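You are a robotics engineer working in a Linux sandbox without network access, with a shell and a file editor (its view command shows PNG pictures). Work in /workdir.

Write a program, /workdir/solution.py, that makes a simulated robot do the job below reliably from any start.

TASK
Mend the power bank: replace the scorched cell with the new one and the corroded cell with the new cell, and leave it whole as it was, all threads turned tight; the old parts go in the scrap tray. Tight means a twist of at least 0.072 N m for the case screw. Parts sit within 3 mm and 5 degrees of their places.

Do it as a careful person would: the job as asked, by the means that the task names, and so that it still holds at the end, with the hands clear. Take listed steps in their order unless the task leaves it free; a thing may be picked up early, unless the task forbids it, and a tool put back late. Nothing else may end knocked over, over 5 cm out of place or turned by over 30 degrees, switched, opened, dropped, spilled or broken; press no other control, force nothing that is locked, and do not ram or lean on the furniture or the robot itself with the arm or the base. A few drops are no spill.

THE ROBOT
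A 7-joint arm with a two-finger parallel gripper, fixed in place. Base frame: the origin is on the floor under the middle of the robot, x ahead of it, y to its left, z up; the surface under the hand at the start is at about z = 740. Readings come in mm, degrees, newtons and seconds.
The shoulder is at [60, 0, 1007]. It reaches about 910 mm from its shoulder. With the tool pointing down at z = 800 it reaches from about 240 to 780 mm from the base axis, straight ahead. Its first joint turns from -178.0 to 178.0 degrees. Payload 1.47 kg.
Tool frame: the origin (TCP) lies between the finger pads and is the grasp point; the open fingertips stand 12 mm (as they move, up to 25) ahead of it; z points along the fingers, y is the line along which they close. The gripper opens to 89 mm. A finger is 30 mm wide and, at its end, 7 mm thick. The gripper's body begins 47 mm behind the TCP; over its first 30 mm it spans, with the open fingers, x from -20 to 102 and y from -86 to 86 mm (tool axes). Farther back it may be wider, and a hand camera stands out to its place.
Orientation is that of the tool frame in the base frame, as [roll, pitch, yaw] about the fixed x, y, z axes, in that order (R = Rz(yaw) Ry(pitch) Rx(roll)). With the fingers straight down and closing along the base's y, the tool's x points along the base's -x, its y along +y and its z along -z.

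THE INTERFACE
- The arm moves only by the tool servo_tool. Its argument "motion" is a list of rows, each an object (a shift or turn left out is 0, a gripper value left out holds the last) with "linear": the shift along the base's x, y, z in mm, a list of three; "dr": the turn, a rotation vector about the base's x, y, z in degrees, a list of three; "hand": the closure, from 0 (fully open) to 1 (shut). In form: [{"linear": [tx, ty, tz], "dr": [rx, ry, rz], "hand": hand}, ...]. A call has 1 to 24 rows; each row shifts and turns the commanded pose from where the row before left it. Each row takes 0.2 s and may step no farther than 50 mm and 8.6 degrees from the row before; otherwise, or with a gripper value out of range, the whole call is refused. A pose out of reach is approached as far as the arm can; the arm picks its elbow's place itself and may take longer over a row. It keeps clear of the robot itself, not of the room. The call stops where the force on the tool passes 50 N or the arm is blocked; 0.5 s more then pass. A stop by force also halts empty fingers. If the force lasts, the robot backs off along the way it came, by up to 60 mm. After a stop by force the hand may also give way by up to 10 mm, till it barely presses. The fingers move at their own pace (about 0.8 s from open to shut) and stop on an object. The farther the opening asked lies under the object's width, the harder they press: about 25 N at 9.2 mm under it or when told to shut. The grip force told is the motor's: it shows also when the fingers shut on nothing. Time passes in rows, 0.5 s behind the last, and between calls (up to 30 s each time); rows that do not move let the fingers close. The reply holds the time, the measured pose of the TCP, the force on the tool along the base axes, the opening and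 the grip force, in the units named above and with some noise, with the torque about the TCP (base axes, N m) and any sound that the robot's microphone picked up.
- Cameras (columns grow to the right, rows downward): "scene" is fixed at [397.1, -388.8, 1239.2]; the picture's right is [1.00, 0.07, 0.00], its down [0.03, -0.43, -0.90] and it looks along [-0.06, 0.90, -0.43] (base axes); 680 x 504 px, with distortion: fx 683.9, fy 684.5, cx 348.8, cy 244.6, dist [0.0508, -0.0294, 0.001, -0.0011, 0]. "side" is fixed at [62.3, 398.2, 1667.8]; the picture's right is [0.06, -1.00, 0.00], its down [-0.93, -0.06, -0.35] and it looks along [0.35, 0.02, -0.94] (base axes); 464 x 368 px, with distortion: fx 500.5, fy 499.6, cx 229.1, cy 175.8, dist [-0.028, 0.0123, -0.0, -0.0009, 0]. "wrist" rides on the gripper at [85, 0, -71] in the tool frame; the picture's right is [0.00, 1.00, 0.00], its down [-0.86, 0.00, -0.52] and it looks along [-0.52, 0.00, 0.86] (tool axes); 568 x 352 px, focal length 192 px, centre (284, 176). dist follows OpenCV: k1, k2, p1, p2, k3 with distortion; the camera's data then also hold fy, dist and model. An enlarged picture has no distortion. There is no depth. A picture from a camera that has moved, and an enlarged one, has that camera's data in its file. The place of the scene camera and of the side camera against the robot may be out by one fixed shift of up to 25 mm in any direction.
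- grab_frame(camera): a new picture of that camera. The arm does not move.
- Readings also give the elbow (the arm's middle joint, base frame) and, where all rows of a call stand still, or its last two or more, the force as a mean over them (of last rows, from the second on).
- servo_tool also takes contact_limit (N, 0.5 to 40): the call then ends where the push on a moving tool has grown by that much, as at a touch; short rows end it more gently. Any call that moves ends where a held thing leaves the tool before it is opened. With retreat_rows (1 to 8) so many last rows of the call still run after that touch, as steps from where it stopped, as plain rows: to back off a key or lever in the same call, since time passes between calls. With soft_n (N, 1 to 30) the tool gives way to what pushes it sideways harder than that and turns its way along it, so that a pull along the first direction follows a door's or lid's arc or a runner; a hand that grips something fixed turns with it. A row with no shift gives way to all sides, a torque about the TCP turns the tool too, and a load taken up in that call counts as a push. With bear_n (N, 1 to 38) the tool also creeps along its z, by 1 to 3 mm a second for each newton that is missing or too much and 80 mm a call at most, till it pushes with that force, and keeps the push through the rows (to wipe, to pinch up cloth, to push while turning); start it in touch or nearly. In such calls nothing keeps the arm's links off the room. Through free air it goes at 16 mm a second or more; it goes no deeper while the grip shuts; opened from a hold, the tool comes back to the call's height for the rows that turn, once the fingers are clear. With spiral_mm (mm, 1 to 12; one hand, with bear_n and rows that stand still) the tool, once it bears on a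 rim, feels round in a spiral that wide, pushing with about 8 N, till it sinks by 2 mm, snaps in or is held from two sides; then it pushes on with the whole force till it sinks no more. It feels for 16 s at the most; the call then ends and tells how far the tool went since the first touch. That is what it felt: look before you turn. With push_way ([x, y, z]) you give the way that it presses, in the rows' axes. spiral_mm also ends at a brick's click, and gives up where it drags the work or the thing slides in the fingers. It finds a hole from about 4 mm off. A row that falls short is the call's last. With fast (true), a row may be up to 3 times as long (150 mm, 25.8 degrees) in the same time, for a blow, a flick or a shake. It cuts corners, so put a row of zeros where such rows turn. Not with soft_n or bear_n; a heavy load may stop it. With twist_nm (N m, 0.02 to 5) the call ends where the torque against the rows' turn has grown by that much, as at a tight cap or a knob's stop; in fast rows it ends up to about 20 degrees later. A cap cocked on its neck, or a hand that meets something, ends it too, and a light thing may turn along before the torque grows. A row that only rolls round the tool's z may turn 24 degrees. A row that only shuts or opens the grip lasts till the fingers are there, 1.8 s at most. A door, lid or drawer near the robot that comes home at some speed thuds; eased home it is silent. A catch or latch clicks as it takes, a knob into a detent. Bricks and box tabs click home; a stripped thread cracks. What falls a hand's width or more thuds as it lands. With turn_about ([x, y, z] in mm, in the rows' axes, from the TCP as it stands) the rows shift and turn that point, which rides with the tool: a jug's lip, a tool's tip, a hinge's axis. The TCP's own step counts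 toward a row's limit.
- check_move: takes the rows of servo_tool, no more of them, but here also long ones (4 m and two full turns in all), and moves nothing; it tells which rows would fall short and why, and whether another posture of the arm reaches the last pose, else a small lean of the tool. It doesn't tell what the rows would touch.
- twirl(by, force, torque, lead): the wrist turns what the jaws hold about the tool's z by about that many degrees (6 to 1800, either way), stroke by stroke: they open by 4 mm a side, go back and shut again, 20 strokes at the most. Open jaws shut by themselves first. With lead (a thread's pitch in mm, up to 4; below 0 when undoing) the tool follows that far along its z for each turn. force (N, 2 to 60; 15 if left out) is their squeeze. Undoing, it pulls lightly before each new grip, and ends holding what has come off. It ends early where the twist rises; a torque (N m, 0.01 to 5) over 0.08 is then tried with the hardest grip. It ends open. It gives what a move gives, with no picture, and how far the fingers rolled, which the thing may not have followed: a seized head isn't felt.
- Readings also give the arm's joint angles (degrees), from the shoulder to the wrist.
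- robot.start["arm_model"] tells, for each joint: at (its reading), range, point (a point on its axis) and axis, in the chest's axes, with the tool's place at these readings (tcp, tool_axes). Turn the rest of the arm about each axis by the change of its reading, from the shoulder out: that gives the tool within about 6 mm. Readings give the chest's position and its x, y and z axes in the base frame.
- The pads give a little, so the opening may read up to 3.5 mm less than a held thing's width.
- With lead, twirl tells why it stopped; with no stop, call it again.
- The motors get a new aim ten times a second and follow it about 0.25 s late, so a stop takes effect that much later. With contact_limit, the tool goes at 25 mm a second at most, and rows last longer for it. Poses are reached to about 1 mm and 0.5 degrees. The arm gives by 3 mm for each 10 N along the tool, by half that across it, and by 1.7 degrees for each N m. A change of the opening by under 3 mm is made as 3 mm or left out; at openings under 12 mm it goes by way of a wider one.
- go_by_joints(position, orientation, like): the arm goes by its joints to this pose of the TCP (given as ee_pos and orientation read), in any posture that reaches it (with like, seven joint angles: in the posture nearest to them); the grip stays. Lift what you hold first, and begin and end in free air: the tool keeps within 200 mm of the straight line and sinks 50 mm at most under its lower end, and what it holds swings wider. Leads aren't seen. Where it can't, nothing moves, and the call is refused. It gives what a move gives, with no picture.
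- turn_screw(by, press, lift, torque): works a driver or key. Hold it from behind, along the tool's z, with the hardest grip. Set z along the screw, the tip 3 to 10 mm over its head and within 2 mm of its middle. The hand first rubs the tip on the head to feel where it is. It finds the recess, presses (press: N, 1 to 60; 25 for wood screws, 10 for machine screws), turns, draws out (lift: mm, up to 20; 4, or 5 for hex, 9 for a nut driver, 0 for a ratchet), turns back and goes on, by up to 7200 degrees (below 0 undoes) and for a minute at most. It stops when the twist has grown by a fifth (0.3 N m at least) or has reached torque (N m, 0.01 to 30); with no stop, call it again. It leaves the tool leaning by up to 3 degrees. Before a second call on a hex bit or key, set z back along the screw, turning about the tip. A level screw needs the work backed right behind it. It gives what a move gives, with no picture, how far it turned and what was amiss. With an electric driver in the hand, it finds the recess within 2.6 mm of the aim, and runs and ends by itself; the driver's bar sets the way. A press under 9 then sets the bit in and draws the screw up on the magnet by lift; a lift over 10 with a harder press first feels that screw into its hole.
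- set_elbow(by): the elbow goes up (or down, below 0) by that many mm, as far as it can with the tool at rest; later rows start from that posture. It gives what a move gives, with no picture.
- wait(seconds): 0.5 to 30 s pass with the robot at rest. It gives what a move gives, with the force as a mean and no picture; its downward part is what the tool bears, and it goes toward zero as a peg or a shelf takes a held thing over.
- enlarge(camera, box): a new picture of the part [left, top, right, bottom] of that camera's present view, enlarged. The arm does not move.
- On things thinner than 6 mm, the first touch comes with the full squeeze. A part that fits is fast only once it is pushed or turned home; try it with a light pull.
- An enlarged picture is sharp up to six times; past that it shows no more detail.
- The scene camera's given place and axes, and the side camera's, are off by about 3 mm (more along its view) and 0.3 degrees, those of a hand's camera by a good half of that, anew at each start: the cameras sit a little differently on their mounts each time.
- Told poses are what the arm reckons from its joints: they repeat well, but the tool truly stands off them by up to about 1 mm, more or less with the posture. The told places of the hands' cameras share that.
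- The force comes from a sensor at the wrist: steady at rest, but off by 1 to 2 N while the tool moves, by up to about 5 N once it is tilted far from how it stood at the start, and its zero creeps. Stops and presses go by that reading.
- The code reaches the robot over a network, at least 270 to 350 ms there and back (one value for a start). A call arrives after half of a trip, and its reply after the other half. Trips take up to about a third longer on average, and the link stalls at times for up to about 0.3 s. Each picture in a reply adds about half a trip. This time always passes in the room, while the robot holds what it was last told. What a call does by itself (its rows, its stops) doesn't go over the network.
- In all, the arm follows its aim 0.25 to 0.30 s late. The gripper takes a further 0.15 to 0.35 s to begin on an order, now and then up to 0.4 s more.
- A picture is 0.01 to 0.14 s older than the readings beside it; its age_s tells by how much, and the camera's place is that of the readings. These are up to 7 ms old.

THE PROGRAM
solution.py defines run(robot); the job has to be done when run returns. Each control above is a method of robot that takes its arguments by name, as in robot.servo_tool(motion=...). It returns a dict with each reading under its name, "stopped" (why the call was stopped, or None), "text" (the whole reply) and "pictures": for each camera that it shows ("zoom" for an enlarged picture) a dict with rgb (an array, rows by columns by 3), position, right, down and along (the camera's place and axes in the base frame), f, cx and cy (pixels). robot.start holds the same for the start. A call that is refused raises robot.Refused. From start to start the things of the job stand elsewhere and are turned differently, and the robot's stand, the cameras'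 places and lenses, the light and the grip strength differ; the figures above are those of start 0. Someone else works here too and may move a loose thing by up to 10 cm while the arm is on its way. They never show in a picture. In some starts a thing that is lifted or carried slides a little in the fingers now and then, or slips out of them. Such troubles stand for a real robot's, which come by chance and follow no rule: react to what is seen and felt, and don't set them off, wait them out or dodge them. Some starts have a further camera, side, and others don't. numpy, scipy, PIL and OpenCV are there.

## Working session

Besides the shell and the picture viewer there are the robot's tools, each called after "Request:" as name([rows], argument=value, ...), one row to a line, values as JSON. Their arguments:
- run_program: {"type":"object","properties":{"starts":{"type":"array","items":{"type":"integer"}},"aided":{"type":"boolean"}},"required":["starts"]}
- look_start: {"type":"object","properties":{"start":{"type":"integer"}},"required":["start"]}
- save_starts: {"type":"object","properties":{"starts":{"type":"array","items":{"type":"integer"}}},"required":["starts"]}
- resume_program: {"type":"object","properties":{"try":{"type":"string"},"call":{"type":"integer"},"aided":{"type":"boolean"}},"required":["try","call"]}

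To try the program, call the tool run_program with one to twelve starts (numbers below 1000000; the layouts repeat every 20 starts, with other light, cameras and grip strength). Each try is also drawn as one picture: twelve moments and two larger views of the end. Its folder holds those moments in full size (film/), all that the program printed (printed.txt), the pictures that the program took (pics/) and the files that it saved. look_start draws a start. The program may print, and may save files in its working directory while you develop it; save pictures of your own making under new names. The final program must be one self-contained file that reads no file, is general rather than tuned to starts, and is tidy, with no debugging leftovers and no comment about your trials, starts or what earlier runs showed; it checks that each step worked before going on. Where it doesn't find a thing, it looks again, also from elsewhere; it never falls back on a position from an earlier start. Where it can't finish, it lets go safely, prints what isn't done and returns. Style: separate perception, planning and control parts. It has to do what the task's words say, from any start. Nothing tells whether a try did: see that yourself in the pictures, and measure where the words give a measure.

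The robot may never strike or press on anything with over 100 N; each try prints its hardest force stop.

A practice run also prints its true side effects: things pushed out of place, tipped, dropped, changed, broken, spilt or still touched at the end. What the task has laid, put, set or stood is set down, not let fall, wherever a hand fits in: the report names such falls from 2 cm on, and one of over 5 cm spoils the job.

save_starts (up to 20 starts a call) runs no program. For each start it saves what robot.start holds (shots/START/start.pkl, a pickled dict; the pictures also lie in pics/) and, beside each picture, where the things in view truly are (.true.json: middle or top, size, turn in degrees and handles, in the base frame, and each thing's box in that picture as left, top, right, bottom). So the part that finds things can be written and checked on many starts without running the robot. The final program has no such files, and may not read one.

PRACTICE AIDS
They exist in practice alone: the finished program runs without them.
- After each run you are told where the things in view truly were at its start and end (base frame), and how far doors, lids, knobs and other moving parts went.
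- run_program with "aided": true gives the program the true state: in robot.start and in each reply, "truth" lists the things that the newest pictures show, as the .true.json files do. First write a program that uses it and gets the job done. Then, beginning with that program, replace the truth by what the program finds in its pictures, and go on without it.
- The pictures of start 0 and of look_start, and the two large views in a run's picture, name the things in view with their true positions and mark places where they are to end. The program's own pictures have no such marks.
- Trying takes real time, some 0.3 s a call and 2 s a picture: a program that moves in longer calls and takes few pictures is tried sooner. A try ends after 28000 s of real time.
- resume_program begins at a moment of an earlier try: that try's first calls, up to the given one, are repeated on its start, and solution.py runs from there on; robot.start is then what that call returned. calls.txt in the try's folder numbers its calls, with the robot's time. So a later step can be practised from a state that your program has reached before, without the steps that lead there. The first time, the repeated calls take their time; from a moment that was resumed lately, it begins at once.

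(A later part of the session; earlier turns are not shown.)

```bash
cd /workdir && cat src/d_planning.py src/e_control.py
```

```text
# ======================================================================================================================
# Planning: reach and routes
# ======================================================================================================================

def wrist_after(wrist, start, goal):
    """The last joint's angle once the tool has gone from start to goal the way round that keeps it nearest 0."""
    swing = wrap(bearing(goal.p - SHOULDER) - bearing(start.p - SHOULDER))
    return wrap(wrist + swing - (goal.yaw - start.yaw))


def route(start, goal, wrist, step, angle=8.0):
    """Poses on the straight line to goal, no more than step and angle apart, and the last joint's angle at the end."""
    end = wrist_after(wrist, start, goal)
    spin = wrist + wrap(bearing(goal.p - SHOULDER) - bearing(start.p - SHOULDER)) - end
    lean = turn_of(turn([0, 0, -spin]) @ goal.R @ start.R.T)
    way = goal.p - start.p
    n = int(np.ceil(max(1, length(way) / step, (abs(spin) + length(lean)) / angle)))
    return [Pose(start.p + t * way, turn([0, 0, t * spin]) @ turn(t * lean) @ start.R)
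            for t in np.arange(1, n + 1) / n], end


def camera_over(point, yaw, z):
    """The upright tool pose at height z that has its camera straight over the point."""
    return Pose.down((*point[:2], z), yaw).nudged((-CAMERA.p[0], 0, 0))


def within(point, radius):
    """The point, drawn in to this distance from the shoulder's axis."""
    out = (point - SHOULDER) * [1, 1, 0]
    return point - unit(out) * max(0.0, length(out) - radius)


def stretch(tool):
    """How far the wrist is from the shoulder."""
    axis = tool.R[:, 2]
    out = tool.p - WRIST_BEHIND * axis - SHOULDER
    return length(out - WRIST_ASIDE * unit(out - (out @ axis) * axis))


def reachable(tool):
    return stretch(tool) < STRETCH and length((tool.p - WRIST_BEHIND * tool.R[:, 2] - SHOULDER)[:2]) > 190


def drawn_in(tool):
    """The pose, shifted towards the robot till the arm reaches it."""
    while stretch(tool) >= STRETCH and length((tool.p - SHOULDER)[:2]) > 300:
        tool = tool.shifted(-3 * unit((tool.p - SHOULDER) * [1, 1, 0]))
    return tool


def circle_round(point, terrain):
    """Four tool poses at one height from which the camera sees a point on the table from four sides."""
    poses = [Pose.down((*point[:2], TABLE + 160), terrain.frame.yaw + yaw).nudged((45, 0, 0))
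             for yaw in range(180, 540, 30)]
    poses = [pose.shifted(unit((pose.p - SHOULDER) * [1, 1, 0]) * max(0, 270 - length((pose.p - SHOULDER)[:2])))
             for pose in poses]
    lift = max(0, *(20 - terrain.clearance(pose, hand_points(WIDEST)) for pose in poses))
    return [drawn_in(pose.raised(lift)) for pose in poses[::3]]


class Terrain:
    """The height of what stands on the table, widened by a margin, on a grid of 1 mm in the fixture's frame."""

    SIZE = 1100

    def __init__(self, bench, without=None, margin=2):
        self.frame = bench.fixture
        heights = np.zeros((self.SIZE, self.SIZE), np.float32)
        blocks = [self.frame.inv()(box.skin()) for box in bench.boxes(without) + bench.backdrop()]
        for corners in sorted(blocks, key=lambda corners: corners[:, 2].max()):
            cv2.fillConvexPoly(heights, cv2.convexHull(self.squares(corners)), float(corners[:, 2].max()))
        self.heights = cv2.dilate(heights, cv2.getStructuringElement(cv2.MORPH_ELLIPSE, (2 * margin + 1,) * 2))
        self.cell_axes = np.vstack([part.pose(np.outer(np.linspace(0, CELL_SHOULDER, 32), UP))
                                    for part in bench.parts if isinstance(part, Cell) and part is not without])

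    def squares(self, points):
        return np.clip(np.round(points[:, :2]) + self.SIZE // 2, 0, self.SIZE - 1).astype(np.int32)

    def clearance(self, pose, points):
        """How far these points, given in the pose's frame, can go straight down."""
        points = (self.frame.inv() * pose)(points)
        column, row = self.squares(points).T
        return float((points[:, 2] - self.heights[row, column]).min())

    def pinches(self, tool, width):
        """Whether the pads, shut to this width, would also catch one of the other cells."""
        x, y, z = np.abs(tool.nudged((0, 0, 7)).inv()(self.cell_axes)).T
        return bool(np.any((x < 18.8) & (np.abs(y - width / 2) < CELL_RADIUS + 1) & (z < 18)))


def detours(frame, start, goal):
    """Ways from start to goal, as lists of stops: straight, and round the front of the fixture."""
    across, front = frame.R[:, 0], -frame.R[:, 1]
    past = np.clip(frame.inv()(goal.p)[0], -115, 115) - frame.inv()(start.p)[0]
    for out, back in product((0, 35, 70), repeat=2):
        yield start.shifted(out * front), goal.shifted(back * front), goal
        if out and not back:
            yield start.shifted(out * front), start.shifted(out * front + past * across), goal


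def low_route(terrain, points, start, goal, wrist, margin):
    """Poses that take the points just clear over the terrain to above goal: up, across and down, each only once."""
    options = []
    for stops in detours(terrain.frame, start, goal):
        poses, angle = [start], wrist
        for stop in stops:
            leg, angle = route(poses[-1], stop, angle, 4, 2)
            poses += leg
        floor = np.array([pose.p[2] - terrain.clearance(pose, points) + margin for pose in poses])
        floor[[0, -1]] = np.maximum(floor[[0, -1]], (start.p[2], goal.p[2]))
        hill = maximum_filter1d(np.minimum(np.maximum.accumulate(floor), np.maximum.accumulate(floor[::-1])[::-1]), 5)
        index = np.arange(len(hill))
        poses = [pose.at_height(z) for pose, z in zip(poses, (hill - 8.0 * np.abs(index[:, None] - index)).max(1))]
        cost = sum(300 + (pose(points[::7])[:, 2].min() - terrain.frame.p[2]) ** 2
                   + 1e5 * (stretch(pose) > STRETCH) for pose in poses)
        options.append((cost, poses, poses[-1].at_height(floor[-1])))
    _, poses, end = min(options, key=lambda option: option[0])
    rows = route(start, poses[0], wrist, 8)[0] + poses[:1]
    for pose, following in zip(poses[1:], poses[2:]):
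        if not following.near(rows[-1], 16, 6):
            rows.append(pose)
    return rows + poses[-1:] + route(poses[-1], end, 0, 8)[0]


# ======================================================================================================================
# Planning: holds and places
# ======================================================================================================================

APPROACH = 35.0  # the last stretch to a hold, along the fingers


class Hold:
    """A way to hold a part: the tool's pose in the part's frame, the width there and the opening to come with."""

    def __init__(self, tool, width, room=12.0):
        self.tool, self.width, self.opening = tool, width, width + room


def from_above(point, yaw, lean=0.0, depth=12.0):
    """The tool with the point between its pads, depth ahead of the TCP, leaned round the line that they close along."""
    return Pose.down(point, yaw).nudged((0, 0, 0), (0, lean, 0)).nudged((0, 0, -depth))


def from_aside(z, lean, reach):
    """The tool leaned against a rod's axis, with the end of its fingers reach beyond that axis at z."""
    corner = (15 * np.sign(round(np.sin(np.radians(2 * lean)), 3)), 0, finger_tip(24))
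    return from_above((np.sign(lean) * reach, 0, z), 0, lean, 0).nudged(np.negative(corner))


def holds(part):
    """The ways to hold a part for putting it in, the best first."""
    leans = (0, 4, -4, 8, -8, 14, -14, 22, -22)
    if isinstance(part, Cover):
        return [Hold(from_above((0, 0, 43), yaw), 2 * COVER_HALF[1], 14) for yaw in (180, 0)]
    if isinstance(part, Board):
        return [Hold(from_above((0, 0, 16.3), yaw), COIL_WIDTH) for yaw in (180, 0)]
    if isinstance(part, Driver):
        return [Hold(from_above((0, 0, 70), 0, lean), HANDLE_WIDTH, 20) for lean in leans]
    return [Hold(from_above((0, 0, z), 180, lean), 2 * CELL_RADIUS) for z in (48, 58) for lean in leans]


def any_holds(part):
    """All ways to hold a part, also those for one that has fallen over or lies close to something."""
    slants = [way * lean for lean in (45, 60, 30, 75, 90) for way in (-1, 1)]
    if isinstance(part, Board):
        return holds(part) + [Hold(from_above((0, y, 16.3 + lean / 4), yaw, lean), COIL_WIDTH, 8)
                              for lean in (0, 15) for y in (0, 7, -7) for yaw in (90, -90)]
    if isinstance(part, Driver):
        return holds(part) + [Hold(from_aside(z, lean, reach), HANDLE_WIDTH, room) for z, reach, room
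                              in ((72, 12, 20), (72, 6, 8), (86, 6, 8), (56, 6, 8)) for lean in slants]
    if isinstance(part, Cell):
        middle = CELL_LENGTH / 2
        sides = [Hold(from_aside(middle + end * z, wrap(lean + 90 - 90 * end), reach), 2 * CELL_RADIUS, room)
                 for z, reach, room in ((15.5, 5.8, 12), (15.5, 5.8, 6), (0, 2.2, 6), (30, 5.8, 6))
                 for end in (1, -1) for lean in slants]
        ends = [Hold(Pose((0, 0, middle), turn([way, 0, 0])).nudged((x, 0, reach - finger_tip(CELL_LENGTH)), (0, 0, skew)),
                     CELL_LENGTH, room)
                for reach, room, skew in ((5.5, 12, 0), (2.2, 6, 0), (2.2, 8, 8), (2.2, 8, -8))
                for x in (0, 12, -12) for way in (90, -90)]
        return holds(part) + sides + ends
    return holds(part)


def spins(part, pose):
    """The poses that are the same as this one for the part; the standing screwdriver is gripped by its flats."""
    step = 360 if not isinstance(part, Rod) else 90 if isinstance(part, Driver) and part.pose.stands(20) else 15
    return [pose.nudged((0, 0, 0), (0, 0, angle))
            for angle in sorted(wrap(np.arange(0, 360, step)), key=lambda a: (a % 90 > 0, abs(a)))]


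def is_free(tool, hold, terrain):
    """Whether the hand can come to this pose, grip there and leave."""
    wrist = wrap(bearing(tool.p - SHOULDER) - tool.yaw)
    return (tool.R[2, 2] < -0.45 and abs(wrist) < 155 and reachable(tool) and reachable(tool.raised(45))
            and all(terrain.clearance(tool.nudged((0, 0, -back)), hand_points(hold.opening)) > 0.8
                    for back in (0, 15, APPROACH))
            and not terrain.pinches(tool, hold.width))


def free_pose(part, hold, places, terrain, failed=()):
    """The part's pose, at one of the places, that this hold gets at most uprightly, or None.

    It keeps away from the grips that have failed.
    """
    poses = [pose for place in places for pose in spins(part, place)]
    for pose in sorted(poses, key=lambda pose: round((pose * hold.tool).tilt / 12)):
        if is_free(pose * hold.tool, hold, terrain) and not any(tool.near(pose * hold.tool, 8, 10) for tool in failed):
            return pose
    return None


def choose_hold(part, choice, places, terrain, failed):
    """The hold that is free both where the part is and at one of the places: (hold, the part's pose, place) or None."""
    def awkwardness(plan):
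        hold, *poses = plan
        return max(10, *((pose * hold.tool).tilt for pose in poses)) + 20 * (hold.opening < hold.width + 10)

    plans = [(hold, start, end) for hold in choice
             if (start := free_pose(part, hold, [part.pose], terrain, failed))
             and (end := free_pose(part, hold, places, terrain))]
    return min(plans, key=awkwardness, default=None)


def table_places(bench, part, half, aside=0.0, count=6):
    """Frames on the bare table for something of this half size, in line with the fixture, the best first.

    They lie away from the other things and, as far as there is room, at least aside from the fixture's middle.
    """
    grid, bare = bench.table
    points, step = grid.reshape(-1, 3), length(grid[0, 1] - grid[0, 0])
    apart = np.min([box.distance(points) for box in bench.boxes(part)], axis=0).reshape(bare.shape)
    axis = np.arange(-20, 21) * step
    square = np.stack(np.meshgrid(axis, axis, [0.0]), -1)[:, :, 0] @ bench.fixture.R
    footprint = np.all(np.abs(square[..., :2]) <= half, axis=-1).astype('uint8')
    bare, apart = (cv2.erode(room.astype(np.float32), footprint).ravel() for room in (bare, apart))
    flat = bench.fixture.inv()(points)
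    out, way = (np.linalg.norm((points - point)[:, :2], axis=1) for point in (SHOULDER, part.middle))
    merit = (np.minimum(bare, 28) + 0.5 * np.minimum(apart, 60) - 0.03 * way - 0.25 * np.maximum(out - 540, 0)
             - 0.1 * np.maximum(aside - np.abs(flat[:, 0]), 0) - 30 * (flat[:, 1] > 0))
    merit[(np.minimum(bare, apart) < 15) | (out < 240) | (out > 660)] = -np.inf
    places = []
    while len(places) < count and np.isfinite(merit.max()):
        places.append(bench.fixture.nudged(flat[merit.argmax()]))
        merit[np.linalg.norm(points - places[-1].p, axis=1) < 40] = -np.inf
    return places


def lying(part, frame, yaw):
    """A rod's pose when it lies with its middle over the frame's origin and points to yaw in that frame."""
    radius = np.abs(part.skin(Pose())[:, 0]).max()
    return frame * Pose.rod((0, 0, radius), turn([0, 0, yaw])[:, 0]).nudged((0, 0, -part.height / 2))


def stopovers(bench, part, terrain):
    """Lists of places on the table from which a rod is easier to take: standing, then lying handily."""
    if isinstance(part, Cell):
        yield table_places(bench, part, (20, 20))
    if isinstance(part, Rod):
        slanted = any_holds(part)[len(holds(part))]
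        places = [lying(part, frame, yaw) for frame in table_places(bench, part, (40, 30))
                  for yaw in (0, 180, -45, -135, -90)]
        yield [place for place in places
               if any(is_free(pose * slanted.tool, slanted, terrain) for pose in spins(part, place)[:4])]


def tray_places(bench, cell):
    """Places for a cell in the tray, standing and lying, away from what is in it already."""
    spots = [bench.tray.nudged((x, y, TRAY_FLOOR))
             for x, y in ((-22, 0), (22, 0), (0, -18), (0, 18), *product((0, -38, 38), (-24, 24)))]
    places = ([Pose(spot.p, bench.fixture.R) for spot in spots]
              + [lying(cell, spot, yaw + way) for spot, yaw in zip(spots, (90, 90, 0, 0)) for way in (0, 180)])
    others = [part.skin(part.pose, 8) for part in bench.parts if part is not cell and bench.in_tray(part)]
    return [place for place in places if all(
        np.linalg.norm((cell.skin(place, 8)[:, None] - other)[..., :2], axis=-1).min() > 15 for other in others)]


# ======================================================================================================================
# Control: the arm and its camera
# ======================================================================================================================

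LOOKOUT = TABLE + 335  # TCP height at which the hand is over everything on the table
CLEAR = TABLE + 120    # height at which the empty hand passes over the parts and the screwdriver


class Arm:
    """Moves the tool. tool is its measured pose, aim the pose that its last order stands for."""

    def __init__(self, robot):
        self.robot = robot
        self.holding = None
        self.read(robot.start)
        self.forget_aim()

    def read(self, reply):
        self.tool = Pose(reply['ee_pos'], Rotation.from_euler('xyz', reply['orientation'], degrees=True).as_matrix())
        self.gap = reply['finger_gap']
        self.force = np.array(reply['contact_force'])
        self.joints = reply['joint angles']
        self.wrist = self.joints[6]
        self.stopped = reply.get('stopped') or ''

    def call(self, name, **arguments):
        self.read(getattr(self.robot, name)(**arguments))
        if self.stopped:
            self.forget_aim()
        if self.holding and (self.gap < self.holding - 4 or 'left the tool' in self.stopped):
            self.holding = None
            raise Setback('it slipped out of the fingers')

    def forget_aim(self):
        self.aim, self.readings = self.tool, 1

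    def learn_aim(self):
        """Averages the joints' sticking out of aim; in free air only."""
        if length(self.tool.p - self.aim.p) > 2.5:
            return self.forget_aim()
        self.readings = min(self.readings + 1, 4)
        self.aim = Pose(self.aim.p + (self.tool.p - self.aim.p) / self.readings,
                        turn(turn_of(self.tool.R @ self.aim.R.T) / self.readings) @ self.aim.R)

    def follow(self, poses, gap=None, **options):
        """Runs one row for each pose. Returns whether it got through."""
        for first in range(0, len(poses), 24):
            rows = []
            for pose in poses[first:first + 24]:
                shift, spin = np.round(pose.p - self.aim.p, 1), np.round(turn_of(pose.R @ self.aim.R.T), 1)
                self.aim = Pose(self.aim.p + shift, turn(spin) @ self.aim.R)
                rows.append({'linear': shift.tolist(), 'dr': spin.tolist()})
            if gap is not None:
                rows[0]['hand'] = float(np.clip(1 - gap / WIDEST, 0, 1))
            self.call('servo_tool', motion=rows, **options)
            if self.stopped:
                return False
        return True

    def travel(self, poses, gap=None, **options):
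        """Follows the poses through free air."""
        if not self.follow(poses, gap, **options):
            raise Setback('the hand met something on its way')
        self.learn_aim()

    def move(self, *goals, step=35.0, gap=None, **options):
        """Goes through the goals in straight lines, in free air."""
        poses, wrist = [self.aim], self.wrist
        for goal in goals:
            more, wrist = route(poses[-1], goal, wrist, step)
            poses += more + [goal]
        self.travel(poses[1:], gap, **options)

    def reach(self, *goals, **options):
        """Goes through the goals and checks that the tool has got to the last."""
        self.move(*goals, **options)
        if not self.tool.near(goals[-1], 3, 3):
            raise Setback('the arm does not reach there')

    def straighten(self):
        """Where the arm has wound itself up, takes it high over the bench and back to its plain posture."""
        heading = bearing(self.tool.p - SHOULDER)
        if max(abs(wrap(self.joints[0] - heading)), abs(self.joints[4])) > 60:
            home = SHOULDER + turn([0, 0, heading]) @ (400, 0, 95)
            self.move(drawn_in(Pose(within(self.aim.p, 480), self.aim.R).at_height(home[2])))
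            with suppress(self.robot.Refused):
                self.call('go_by_joints', position=home.tolist(), orientation=[180, 0, heading],
                          like=[heading, -10, 0, 100, 0, 80, 0])
            self.forget_aim()

    def go(self, goal, gap=None, height=CLEAR):
        """Takes the empty hand up, across and down to goal."""
        start, hand = self.aim, hand_points(0)
        if length((goal.p - start.p)[:2]) < 8 and length(turn_of(goal.R @ start.R.T)) < 5:
            return self.move(drawn_in(goal), gap=gap)
        below = max(pose.p[2] - pose(hand)[:, 2].min() for pose in (start, goal))
        top = max(height + below, min(goal.p[2], start.p[2]))
        if start.p[2] < top - 1:
            self.move(drawn_in(start.at_height(top)))
        self.straighten()
        self.move(drawn_in(goal.at_height(max(top, goal.p[2]))), drawn_in(goal), gap=gap)

    def rise(self, height, step=8.0):
        self.move(drawn_in(self.aim.raised(height)), step=step)

    def settle(self, goal, tolerance=0.3, tries=8):
        """Comes to rest at goal. The joints stick, so each new try begins with a short way up and out."""
        for k in range(tries):
            if length(self.tool.p - goal.p) < tolerance * (1 + k / tries):
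                break
            self.move(goal.shifted(turn([0, 0, 137 * k]) @ (2.5, 0, 3 + k % 3)), goal)

    def feel(self, depth, step=0.6):
        """Goes slowly down by this depth or till something pushes back. Returns whether something did."""
        return not self.follow(route(self.aim, self.aim.raised(-depth), self.wrist, step)[0], contact_limit=2.5)

    def spiral(self, width):
        """Bears lightly on what is under the tool and feels round till it sinks in."""
        self.call('servo_tool', motion=[{}] * 3, bear_n=5, spiral_mm=width, push_way=[0, 0, -1])
        self.forget_aim()

    def roll(self, angle, rise=0.0):
        """Turns the tool round its own axis, anticlockwise seen from above."""
        n = int(np.ceil(abs(angle) / 23.5))
        if not self.follow([self.aim.nudged((0, 0, -t * rise), (0, 0, -t * angle)) for t in np.arange(1, n + 1) / n]):
            raise Setback('the hand met something as it turned')

    def open(self, gap):
        self.holding = None
        self.call('servo_tool', motion=[{'hand': float(np.clip(1 - gap / WIDEST, 0, 1))}])

    def shut(self, width, tolerance=2.5):
        """Shuts the fingers on something of this width."""
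        self.open(0)
        if abs(self.gap - width) > tolerance:
            raise Setback(f'the fingers shut to {self.gap:.0f} mm, not to {width:.0f}')

    def grasp(self, width):
        """Shuts the fingers on a part and watches it from then on."""
        self.shut(width, 2.5 + width / 20)
        self.holding = self.gap

    def rest(self):
        self.call('wait', seconds=0.5)


class Eyes:
    """Takes pictures with the hand camera and knows how its told place, its mount and its colours are off."""

    SIZE, FOCAL = np.array([568.0, 352.0]), 192.0

    def __init__(self, arm):
        self.arm = arm
        self.errors, self.mount, self.white = [], np.zeros(6), None

    def view(self, picture):
        told, nominal = told_camera(picture), self.arm.tool * CAMERA
        self.errors.append([*(told.p - nominal.p), *turn_of(told.R @ nominal.R.T)])
        error = np.median(self.errors, axis=0)
        camera = Pose(told.p - error[:3], turn(-error[3:]) @ told.R)
        tool = camera * CAMERA.inv()
        return View(picture, camera.nudged(self.mount[:3], self.mount[3:]), self.white,
                    gripper_boxes(tool, self.arm.gap), tool)

    def wide(self):
        return self.view(self.arm.robot.grab_frame(camera='wrist')['pictures']['wrist'])

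    def close(self, points, margin=8.0):
        """A picture enlarged to the points."""
        local = (self.arm.tool * CAMERA).inv()(points).reshape(-1, 3)
        depth = np.maximum(local[:, 2:], 20)
        low = self.SIZE / 2 + self.FOCAL * ((local[:, :2] - margin) / depth).min(0)
        high = self.SIZE / 2 + self.FOCAL * ((local[:, :2] + margin) / depth).max(0)
        half = self.SIZE / 2 * np.clip(((high - low) / self.SIZE).max(), 1 / 6, 1)
        if half[0] > 0.45 * self.SIZE[0]:
            return self.wide()
        middle = np.clip((low + high) / 2, half, self.SIZE - half)
        reply = self.arm.robot.enlarge(camera='wrist', box=[*(middle - half).tolist(), *(middle + half).tolist()])
        return self.view(reply['pictures']['zoom'])

    def far(self):
        """New pictures of the fixed cameras."""
        robot = self.arm.robot
        pictures = [robot.grab_frame(camera=name)['pictures'][name]
                    for name in ('scene', 'side') if name in robot.start['pictures']]
        return [View(picture, told_camera(picture)) for picture in pictures]
```

```bash
cd /workdir && sed -n 1,330p src/f_skills.py
```

```text
# ======================================================================================================================
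# Control: looking for things
# ======================================================================================================================

def over(frame, x, y, z, yaw=90):
    """The upright tool at a place given in a frame."""
    return frame * Pose.down((x, y, z), yaw)


class Scout:
    """Takes the hand camera to where it sees things, and notes them on the bench."""

    def __init__(self, arm):
        self.arm, self.eyes = arm, Eyes(arm)
        self.bench = Bench(self.locate())

    def locate(self):
        """Finds the fixture: from the fixed cameras first, then from above."""
        def places():
            yield from (pose.p for pose in fixture_candidates(self.eyes.far() + [self.eyes.wide()]))
            yield from (SHOULDER + turn([0, 0, a]) @ (480, 0, 0) for a in (30, -10, 70, -50))

        for near in places():
            near = within(near, 600)
            self.arm.go(camera_over(near, bearing(near - SHOULDER), LOOKOUT), WIDEST, LOOKOUT - 25)
            view = self.eyes.wide()
            frame = find_fixture(view, near)
            if frame:
                self.eyes.white = table_white(view, frame)
                return frame
        raise Trouble('the power bank is not to be found')

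    def overviews(self):
        """Pictures of the whole bench, each from another place."""
        for x, y in ((0, -20), (-160, 70), (160, 70), (-160, -100), (160, -100)):
            self.arm.go(over(self.bench.fixture, x, y, LOOKOUT - TABLE), WIDEST)
            yield self.eyes.wide()

    def survey(self):
        bench = self.bench
        for view in self.overviews():
            bench.table = bench.table or bare_table(view, bench.fixture)
            bench.holder = bench.holder or spot_holder(view, bench.fixture)
            bench.tray = bench.tray or find_tray(view, bench.fixture, 420)
            if bench.holder and bench.tray:
                return
        raise Trouble('the new cells or the scrap tray are not to be found')

    def calibrate(self):
        """Calibrates the hand camera on the closed bank and feels the height of the cover."""
        arm, bench, views = self.arm, self.bench, []
        for yaw in (90, 180, 0):
            arm.go(over(bench.case, 0, 0, 170, yaw))
            views.append(self.eyes.close(np.vstack([Box.upright(bench.case, FIXTURE_HALF, FIXTURE_TOP, 20).skin(),
                                                    Box.upright(bench.case, COVER_HALF, COVER_TOP, 90).skin()]), 6))
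        cameras = [view.camera for view in views]
        _, fixture, case, _ = calibrate(views, cameras, bench.fixture, 3.0)
        top = COVER_TOP + finger_tip(15)
        arm.go(over(case, 0, 0, top + 10), 15)
        touched = arm.feel(20)
        fixture = fixture.at_height(arm.tool.p[2] - top)
        arm.rise(10)
        self.eyes.mount, bench.fixture, bench.case, share = calibrate(views, cameras, fixture, LEVEL)
        if not touched or share < 0.5:
            raise Trouble('the power bank does not look as it should')
        bench.holder, bench.tray = (pose.at_height(bench.fixture.p[2]) for pose in (bench.holder, bench.tray))

    def look_at_holder(self):
        bench = self.bench
        for x, y in ((0, -90), (0, -60), (-30, -45), (30, -75)):
            near = bench.holder
            self.arm.go(over(near, x, y, 190))
            holder = find_holder(self.eyes.close(Box.upright(near, (80, 90), HOLDER_TOP).skin()), near)
            bench.holder = holder or near
            if holder and length(holder.p - near.p) < 5:
                return
        raise Trouble('the block with the new cells is not to be found')

    def look_at_case(self):
        bench = self.bench
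        for x, y in ((0, -60), (-20, -40), (20, -75)):
            self.arm.go(over(bench.case, x, y, 150))
            case = find_case(self.eyes.close(Box.upright(bench.case, CASE_HALF, STANDOFF_TOP, POST_TOP).skin()),
                             bench.case)
            if case:
                bench.case = case
                return
        raise Trouble('the open case does not look as it should')

    def look_at_cells(self, wanted):
        """The kinds of the cells in the sockets, from the first side from which they seem as wanted(kinds)."""
        case = self.bench.case
        for x, yaw in ((0, 90), (0, -90), (25, 90)):
            self.arm.go(over(case, x, 0, 150, yaw))
            kinds = cell_kinds(self.eyes.close(Box.upright(case, (55, 10), POST_TOP, DECK).skin()), self.bench)
            if wanted(kinds):
                return kinds
        raise Trouble(f'the cells in the case seem to be {kinds}')

    def look_at_cover(self, cover):
        """Measures the cover on the case, and the case by it."""
        for x, y in ((0, -50), (20, -30)):
            self.arm.go(over(cover.pose, x, y, 120))
            if self.sight(cover):
                self.bench.case = Pose.level(cover.pose.p, cover.pose.yaw).at_height(self.bench.fixture.p[2])
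                return
        raise Trouble('the cover does not sit on the case')

    def glance_at_tray(self, cells):
        """Looks for the tray from where the hand is; cells in it go along. Returns whether it was seen."""
        bench = self.bench
        tray = find_tray(self.eyes.wide(), bench.tray, 130)
        if tray and length(tray.p - bench.tray.p) > 6:
            for cell in filter(bench.in_tray, cells):
                cell.pose = tray * bench.tray.inv() * cell.pose
            bench.tray = tray
        return tray is not None

    def look_at_tray(self, cells):
        for x, y in ((0, -70), (80, -100), (-80, -100)):
            self.arm.go(over(Pose(self.bench.tray.p, self.bench.fixture.R), x, y, 240))
            if self.glance_at_tray(cells):
                return
        raise Trouble('the scrap tray is not to be found')

    def look_at_driver(self, driver):
        """Measures how the screwdriver leans in its hole. Returns whether it stands there."""
        holder = self.bench.holder
        hole, yaw = holder((*DRIVER_HOLE, (HOLDER_FLOOR + HOLDER_TOP) / 2)), holder.yaw + 90
        cap = holder((*DRIVER_HOLE, HOLDER_FLOOR + CAP))
        for _ in range(2):
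            self.arm.go(camera_over(cap, yaw, TABLE + 150), HANDLE_WIDTH + 20)
            found = find_cap(self.eyes.close(cap, 40), cap, yaw)
            if not found or length((found.p - hole)[:2]) > 12:
                return False
            cap = found.p
        lean = np.degrees(np.cross(UP, unit(cap - hole)))
        driver.pose = Pose(hole - (HOLDER_TOP - HOLDER_FLOOR) / 2 * UP, found.R).swung(lean, hole)
        return True

    def sight(self, part):
        """Measures a part anew from where the hand is. Returns whether it is about where it was thought to be."""
        pose = find_resting([self.eyes.close(part.skin(part.pose), 10)], part, part.pose, self.bench.boxes(part))
        part.pose = pose or part.pose
        return pose is not None

    def in_hand(self, part, held):
        """A held part's pose in the tool's frame, which was held when last known, or None."""
        pose = self.arm.tool * held
        view = self.eyes.close(np.vstack([part.skin(pose), part.skin(pose.raised(-15))]))
        return find_held(view, part, held, self.bench.boxes(part))

    def circle(self, point, picture):
        """Takes a picture from each of four sides of a point."""
        views, top = [], max(part.skin(part.pose)[:, 2].max() for part in self.bench.parts)
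        for pose in circle_round(point, Terrain(self.bench)):
            with suppress(Setback):
                self.arm.go(pose, WIDEST, max(CLEAR, top + 10))
            views.append(picture())
        return views

    def suspects(self, part):
        """Poses at which a lost part may be: round where it was last, back in its hole, then all over the bench."""
        for k, near in enumerate([part.middle, *self.bench.fixture([(0, -60, 0), (-230, 0, 0), (230, -30, 0)])]):
            spots = spot_part(self.circle(near, self.eyes.wide), part, near, self.bench, 180, 3.0)
            yield from (pose for score, pose in spots[:2] if score > 0.58)
            if k == 0:
                yield part.rested
            yield from (pose for score, pose in spots[:2] if 0.4 < score <= 0.58)

    def hunt(self, part):
        """Finds a part that is not where it was."""
        for suspect in self.suspects(part):
            near = suspect((0, 0, part.height / 2))
            views = self.circle(near, lambda: self.eyes.close(part.skin(suspect), 25))
            pose = (suspect is part.rested and find_resting(views, part, suspect, self.bench.boxes(part))
                    or find_fallen(views, part, near, self.bench))
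            if pose:
                part.pose, part.lost = pose, False
                return
        raise Trouble(f'the {part.name} is not to be found')


# ======================================================================================================================
# Control: moving parts
# ======================================================================================================================

class Carrier:
    """Picks parts up and puts them down. held is the part's pose in the tool's frame."""

    def __init__(self, scout):
        self.scout, self.arm, self.bench = scout, scout.arm, scout.bench
        self.hold = self.held = None
        self.failed = []

    def persist(self, part, step):
        """Does a step with a part, and after a setback finds the part again and starts the step anew."""
        for _ in range(8):
            try:
                if part.lost:
                    self.scout.hunt(part)
                return step()
            except Setback as setback:
                print(f'The {part.name}: {setback}.')
                self.let_go(part)
                part.lost = True
        raise Trouble(f'the {part.name} could not be handled')

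    def over_part(self, part, tool):
        """The tool raised, if need be, till the hand clears the part."""
        return tool.raised(max(0, part.skin(part.pose)[:, 2].max() + 15 - tool(hand_points(0))[:, 2].min()))

    def pick(self, part, places, choice):
        """Takes the part in a hold of this choice that suits one of the places, and returns that place.

        Where there is none, it first sets the part down in a handier way.
        """
        for _ in range(5):
            terrain = Terrain(self.bench, part)
            plan = choose_hold(part, choice, places, terrain, self.failed)
            if plan:
                return self.take(part, *plan)
            plan = next(filter(None, (choose_hold(part, any_holds(part), stops, terrain, self.failed)
                                      for stops in stopovers(self.bench, part, terrain))), None)
            if not plan:
                break
            self.set_down(part, self.take(part, *plan))
            self.scout.hunt(part)
        self.failed.clear()
        raise Setback('there is no way to grip it')

    def take(self, part, hold, pose, place):
        """Grips the part and lifts it a little. Returns the place."""
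        arm, self.hold, part.pose, part.rested = self.arm, hold, pose, pose
        self.failed.append(pose * hold.tool)
        arm.go(self.over_part(part, (pose * hold.tool).nudged((0, 0, -APPROACH))), hold.opening)
        if pose.stands(0.5) and not isinstance(part, Driver) and not self.scout.sight(part):
            self.failed.pop()
            raise Setback('it is not where it was')
        grip, empty = part.pose * hold.tool, arm.force[2]
        start = grip.nudged((0, 0, -APPROACH))
        arm.move(drawn_in(start.at_height(arm.aim.p[2])))
        arm.reach(start, grip.nudged((0, 0, -3)), step=5, contact_limit=4)
        arm.reach(grip)
        arm.grasp(hold.width)
        self.failed.pop()
        self.held = hold.tool.inv().shifted(arm.tool.inv()(grip.p) * [1, 0, 1])
        arm.rise(7, 3)
        if isinstance(part, Cover) and empty - arm.force[2] > 2.0:
            arm.feel(10)
            self.release(part, part.pose)
            raise Stuck('the cover does not come off')
        return place

    def carry(self, part, place, margin=12.0):
        """Takes the held part low over the bench to a little above the place."""
        arm = self.arm
        points = np.vstack([part.skin(self.held, 4), hand_points(arm.gap)])
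        arm.travel(low_route(Terrain(self.bench, part), points, arm.aim, place * self.held.inv(), arm.wrist, margin))

    def check_grip(self, part):
        """Looks whether the part has slid in the fingers."""
        seen = self.scout.in_hand(part, self.held)
        if seen is None:
            self.arm.rest()
            raise Setback('it has moved too far in the fingers')
        if np.abs(part.skin(seen) - part.skin(self.held)).max() > 2:
            self.held = seen

    def lower(self, part, place, slack, check):
        """Lowers the part till it bears. Where that is too early, it checks the grip and feels round for the way in."""
        arm = self.arm
        for width in (0, 4, 4, 7):
            self.carry(part, place)
            goal = place * self.held.inv()
            arm.reach(goal.at_height(arm.aim.p[2]))
            if not arm.feel(arm.aim.p[2] - goal.p[2] + 8, 1.2):
                raise Setback('nothing bears it')
            if width and arm.tool.p[2] - goal.p[2] > slack:
                arm.spiral(width)
            if arm.tool.p[2] - goal.p[2] <= slack:
                return
            arm.rise(5)
            check(part)
        raise Setback('it does not go into its place')

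    def release(self, part, place):
        self.arm.open(self.hold.opening)
        part.pose, part.rested, self.held = place, place, None
        self.arm.move(drawn_in(self.over_part(part, self.arm.aim)), step=8)

    def put(self, part, place, slack=2.5):
        self.lower(part, place, slack, self.check_grip)
        self.release(part, place)
        if not self.scout.sight(part):
            raise Setback('it did not stay where it was put')

    def set_down(self, part, place):
        """Puts the held part on the table."""
        self.carry(part, place.raised(15))
        self.check_grip(part)
        self.lower(part, place, 5, self.check_grip)
        self.release(part, place)

    def let_go(self, part):
        """Frees the hand. What it still holds is set down first; the screwdriver at a slant, so that it lies down."""
        arm = self.arm
        with suppress(Setback):
            for place in table_places(self.bench, part, (60, 30), count=1) if arm.holding else ():
                slanted = Pose.down(place.p, place.yaw).nudged((0, 0, 0), (0, 55, 0))
                pose = (slanted if isinstance(part, Driver) else arm.tool) * self.held
                self.carry(part, pose.shifted(place.p - 100 * UP - pose((0, 0, part.height / 2))))
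        with suppress(Setback):
            if arm.holding:
                arm.feel(arm.tool.p[2] - TABLE, 1.2)
        if self.held:
            part.pose, self.held = arm.tool * self.held, None
        if self.hold:
            arm.open(max(arm.gap, self.hold.opening))
        arm.rise(max(10, CLEAR + 25 - arm.tool.p[2]))

    def park(self, part):
        """Sets the cover or the board aside on the table."""
        def step():
            places = table_places(self.bench, part, part.half, 270 if isinstance(part, Cover) else 170)
            self.set_down(part, self.pick(part, places, any_holds(part)))
            if not self.scout.sight(part):
                raise Setback('it did not stay where it was put')

        self.persist(part, step)
```

```bash
cd /workdir && sed -n 330,530p src/f_skills.py; cat src/g_job.py
```

```text
        self.persist(part, step)

    def scrap(self, cell, others):
        """Puts a cell in the tray, and follows the tray if it has moved meanwhile."""
        def step():
            if bench.in_tray(cell):
                return
            scout.look_at_tray(others)
            place = self.pick(cell, tray_places(bench, cell), any_holds(cell))
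            for _ in range(3):
                tray = bench.tray
                self.carry(cell, place.raised(TRAY_TOP + 6))
                if not scout.glance_at_tray(others):
                    self.arm.rise(90, 15)
                    if not scout.glance_at_tray(others):
                        raise Setback('the tray is gone')
                if bench.tray is tray:
                    break
                place = free_pose(cell, self.hold, tray_places(bench, cell), Terrain(bench, cell))
                if place is None:
                    raise Setback('this grip does not reach into the tray')
            self.put(cell, place, 20)

        bench, scout = self.bench, self.scout
        self.persist(cell, step)

    def mount(self, part, x, z):
        """Puts a part in its place in the case, given in the case's frame. The grip is checked in front of it."""
        def step():
            self.scout.look_at_case()
            place = self.pick(part, [self.bench.case.nudged((x, 0, z))],
                              holds(part) if isinstance(part, Cell) else any_holds(part))
            self.carry(part, place.shifted(self.bench.case.R @ (0, -58, 50 - z)))
            self.check_grip(part)
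            self.put(part, place)

        self.persist(part, step)


# ======================================================================================================================
# Control: the screws
# ======================================================================================================================

class Screws:
    """Turns the two screws of the cover: with the fingers while they run freely, with the screwdriver where not."""

    STROKE, TIGHT = 240.0, 0.2

    def __init__(self, carrier, cover, driver):
        self.carrier, self.scout, self.arm, self.bench = carrier, carrier.scout, carrier.arm, carrier.bench
        self.cover, self.driver = cover, driver

    def above(self, x, z):
        """The tool over a screw with its wrist in the middle of its range and its fingertips z over the cover."""
        goal = over(self.bench.case, x, 0, COVER_TOP + z)
        return goal.nudged((0, 0, 0), (0, 0, -wrist_after(self.arm.wrist, self.arm.aim, goal)))

    def height(self, x):
        """How far a screw stands out of its seat, by touch."""
        seated = self.above(x, HEAD_HEIGHT + finger_tip(0))
        self.arm.go(seated.raised(THREAD + 7), 0, COVER_TOP + TABLE + 12)
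        self.arm.feel(THREAD + 9)
        height = self.arm.tool.p[2] - seated.p[2]
        self.arm.rise(10)
        return height

    def twiddle(self, x, way, height, strokes):
        """Turns a screw that stands out by height with the fingers: way 1 undoes it, -1 does it up."""
        arm, lead = self.arm, way * PITCH * self.STROKE / 360
        levels = np.clip(height - 1.8 + lead * np.arange(strokes), 0.4, 3.0)
        goal = self.above(x, finger_tip(HEAD_WIDTH))
        arm.go(goal.raised(16), 16, COVER_TOP + TABLE + 12)
        arm.move(goal.raised(levels[0] + 2), step=4, contact_limit=4)
        arm.move(goal.raised(levels[0]))
        arm.settle(goal.raised(levels[0]))
        for k, level in enumerate(levels):
            arm.roll(-way * self.STROKE / (1 if k else 2), goal.p[2] + level - arm.aim.p[2])
            before = arm.force
            arm.shut(HEAD_WIDTH)
            arm.roll(way * self.STROKE, 0.6 * lead)
            push = (arm.force - before) * [1, 1, 0]
            arm.open(15)
            if length(push) > 1.5:
                arm.move(arm.aim.shifted(min(0.15, 0.7 / length(push)) * push))
        arm.rise(16, 5)

    def by_hand(self, x, way, height):
        """Turns a screw till it is free or seated. Returns how far it still has to go."""
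        end = THREAD if way > 0 else 0.0
        for _ in range(3):
            before, strokes = height, abs(end - height) / PITCH * 360 / self.STROKE
            try:
                self.twiddle(x, way, height, max(1, int(strokes + 1.8 if way > 0 else strokes)))
            except Setback as setback:
                print(f'A screw: {setback}.')
                self.arm.open(16)
                self.arm.rise(20, 5)
                self.scout.look_at_cover(self.cover)
                before = -way * THREAD + end
            height = self.height(x)
            if way * (end - height) < 0.7 or way * (height - before) < 0.7:
                break
        return way * (end - height)

    def undo(self):
        for x in SCREWS:
            left = self.by_hand(x, 1, 0.0)
            if left > 1.5:
                self.with_driver([x], -1)
                left = self.by_hand(x, 1, THREAD - left)
            if left > 1.5:
                raise Trouble('a screw does not come undone')

    def do_up(self):
        self.scout.look_at_cover(self.cover)
        for x in SCREWS:
            self.by_hand(x, -1, THREAD)
        self.with_driver(SCREWS, 1)

    def upright(self, x, z):
        """The screwdriver's pose with its tip z over the cover, and the hand camera looking along the cover."""
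        return self.bench.case.nudged((x, 0, COVER_TOP + z), (0, 0, 180))

    def measure_tip(self, driver):
        """Finds the held screwdriver's tip: how far out by a touch on the cover, and where across in a picture."""
        arm, carrier, pads = self.arm, self.carrier, np.array([0, 0, 12.0])
        for x in (0, -8, 8):
            carrier.carry(driver, self.upright(x, 10), 28)
            if not arm.feel(45, 1.0):
                raise Setback('its tip is not to be felt')
            reach = (arm.tool.inv() * self.bench.case)((x, 0, COVER_TOP))[2]
            arm.rise(3)
            tip = find_tip(self.scout.eyes.close(arm.tool((0, 0, reach)), 18), reach)
            if tip is not None:
                lean = np.degrees(np.cross(carrier.held.R[:, 2], unit(pads - tip)))
                carrier.held = Pose(tip, turn(lean) @ carrier.held.R)
                return
        raise Setback('its tip is not to be seen')

    def drive(self, x, way):
        """Tightens a screw (way 1) or breaks it loose (way -1) with the held screwdriver."""
        arm, carrier = self.arm, self.carrier
        for k in range(6):
            if k:
                self.measure_tip(self.driver)
            start = self.upright(x, HEAD_HEIGHT + 7)
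            carrier.carry(self.driver, start)
            goal = start * carrier.held.inv()
            arm.move(goal, step=5)
            arm.settle(goal, 0.4)
            arm.call('turn_screw', by=720 if way > 0 else -150, press=10, lift=4, torque=self.TIGHT * (1.5 - way / 2))
            arm.forget_aim()
            tip = self.upright(x, HEAD_HEIGHT - RECESS).inv()((arm.tool * carrier.held).p)
            tight = 'twist' in arm.stopped and tip[2] < 1.6 and length(tip[:2]) < 4
            arm.rise(15, 3)
            if tight or way < 0:
                return
        raise Trouble('a screw does not get tight')

    def with_driver(self, screws, way):
        """Fetches the screwdriver, drives the screws and puts it back."""
        carrier, driver, left = self.carrier, self.driver, list(screws)
        hole = self.bench.holder.nudged((*DRIVER_HOLE, HOLDER_FLOOR), (0, 0, 100))

        def put_back(place, check):
            carrier.lower(driver, place, 5, check)
            carrier.release(driver, place)
            if not self.scout.look_at_driver(driver):
                raise Setback('it did not stay in its hole')

        def step():
            if length(driver.pose.p - hole.p) > 15:
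                place = carrier.pick(driver, [hole], any_holds(driver))
                carrier.carry(driver, place.raised(HOLDER_TOP + 10))
                carrier.check_grip(driver)
                put_back(place, carrier.check_grip)
            if not left:
                return
            self.scout.look_at_cover(self.cover)
            if not self.scout.look_at_driver(driver):
                raise Setback('it is not in its hole')
            carrier.pick(driver, [self.upright(0, 10)], holds(driver))
            home = Pose.level(hole.p, driver.pose.yaw)
            self.measure_tip(driver)
            while left:
                self.drive(left[0], way)
                left.pop(0)
            self.measure_tip(driver)
            put_back(home, self.measure_tip)

        carrier.persist(driver, step)


# ======================================================================================================================
# The job
# ======================================================================================================================

class Job:
    def __init__(self, robot):
        self.arm = Arm(robot)
        self.steps = [('finding the things', self.prepare),
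                      ('opening the case', self.open_case),
                      ('replacing the scorched cell', lambda: self.replace('scorched')),
                      ('replacing the corroded cell', lambda: self.replace('corroded')),
                      ('closing the case', self.close_case),
                      ('tightening the screws', lambda: self.screws.do_up()),
                      ('the last check', self.check)]
        self.scout = self.bench = self.carrier = self.screws = self.cover = self.board = None
        self.kinds, self.cells, self.spares, self.scrapped = [], [], [], []

    def prepare(self):
        self.scout = scout = Scout(self.arm)
        self.bench = bench = scout.bench
        self.carrier = Carrier(scout)
        scout.survey()
        scout.calibrate()
        scout.look_at_holder()
        self.cover = bench.add(Cover('cover', bench.case.raised(DECK)))
        self.board = bench.add(Board('board', bench.case.raised(POST_TOP)))
        self.cells = [bench.add(Cell('cell', bench.socket(x))) for x in SOCKETS]
        self.spares = [bench.add(Cell('new cell', bench.holder.nudged((*hole, HOLDER_FLOOR)))) for hole in CELL_HOLES]
        driver = bench.add(Driver('screwdriver', bench.holder.nudged((*DRIVER_HOLE, HOLDER_FLOOR), (0, 0, 90))))
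        self.screws = Screws(self.carrier, self.cover, driver)

    def open_case(self):
        self.screws.undo()
        try:
            self.carrier.park(self.cover)
        except Stuck:
            self.scout.look_at_cover(self.cover)
            for x in SCREWS:
                self.screws.by_hand(x, 1, THREAD - 2)
            self.carrier.park(self.cover)
        self.carrier.park(self.board)
        self.scout.look_at_case()
        self.kinds = self.scout.look_at_cells(lambda kinds: kinds.count('scorched') == kinds.count('corroded') == 1)

    def replace(self, kind):
        k = self.kinds.index(kind)
        old, new = self.cells[k], self.spares.pop(0)
        old.name, old.colour, old.pose = f'{kind} cell', 'dull', self.bench.socket(SOCKETS[k])
        try:
            self.carrier.scrap(old, self.scrapped)
        except Trouble as trouble:
            print(f'Not done: putting the {old.name} in the tray, as {trouble}.')
            self.scout.look_at_cells(lambda kinds: kinds[k] is None)
        self.scrapped.append(old)
        self.carrier.mount(new, SOCKETS[k], SOCKET_FLOOR)

    def close_case(self):
        self.scout.look_at_cells(lambda kinds: all(kind == 'good' for kind in kinds))
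        self.carrier.mount(self.board, 0, POST_TOP)
        self.carrier.mount(self.cover, 0, DECK)

    def check(self):
        self.scout.look_at_cover(self.cover)

    def withdraw(self):
        """Takes the hand clear of everything."""
        arm = self.arm
        with suppress(Setback):
            if arm.holding:
                arm.feel(arm.tool.p[2] - TABLE, 1.2)
        with suppress(Setback):
            arm.open(min(WIDEST, arm.gap + 12))
            arm.rise(max(10, TABLE + 230 - arm.tool.p[2]), 12)

    def mend(self):
        try:
            while self.steps:
                self.steps[0][1]()
                self.steps.pop(0)
        except (Trouble, Setback, self.arm.robot.Refused) as trouble:
            print(f'Stopped: {trouble}. Not done: {", ".join(name for name, _ in self.steps)}.')
        self.withdraw()


def run(robot):
    Job(robot).mend()
```

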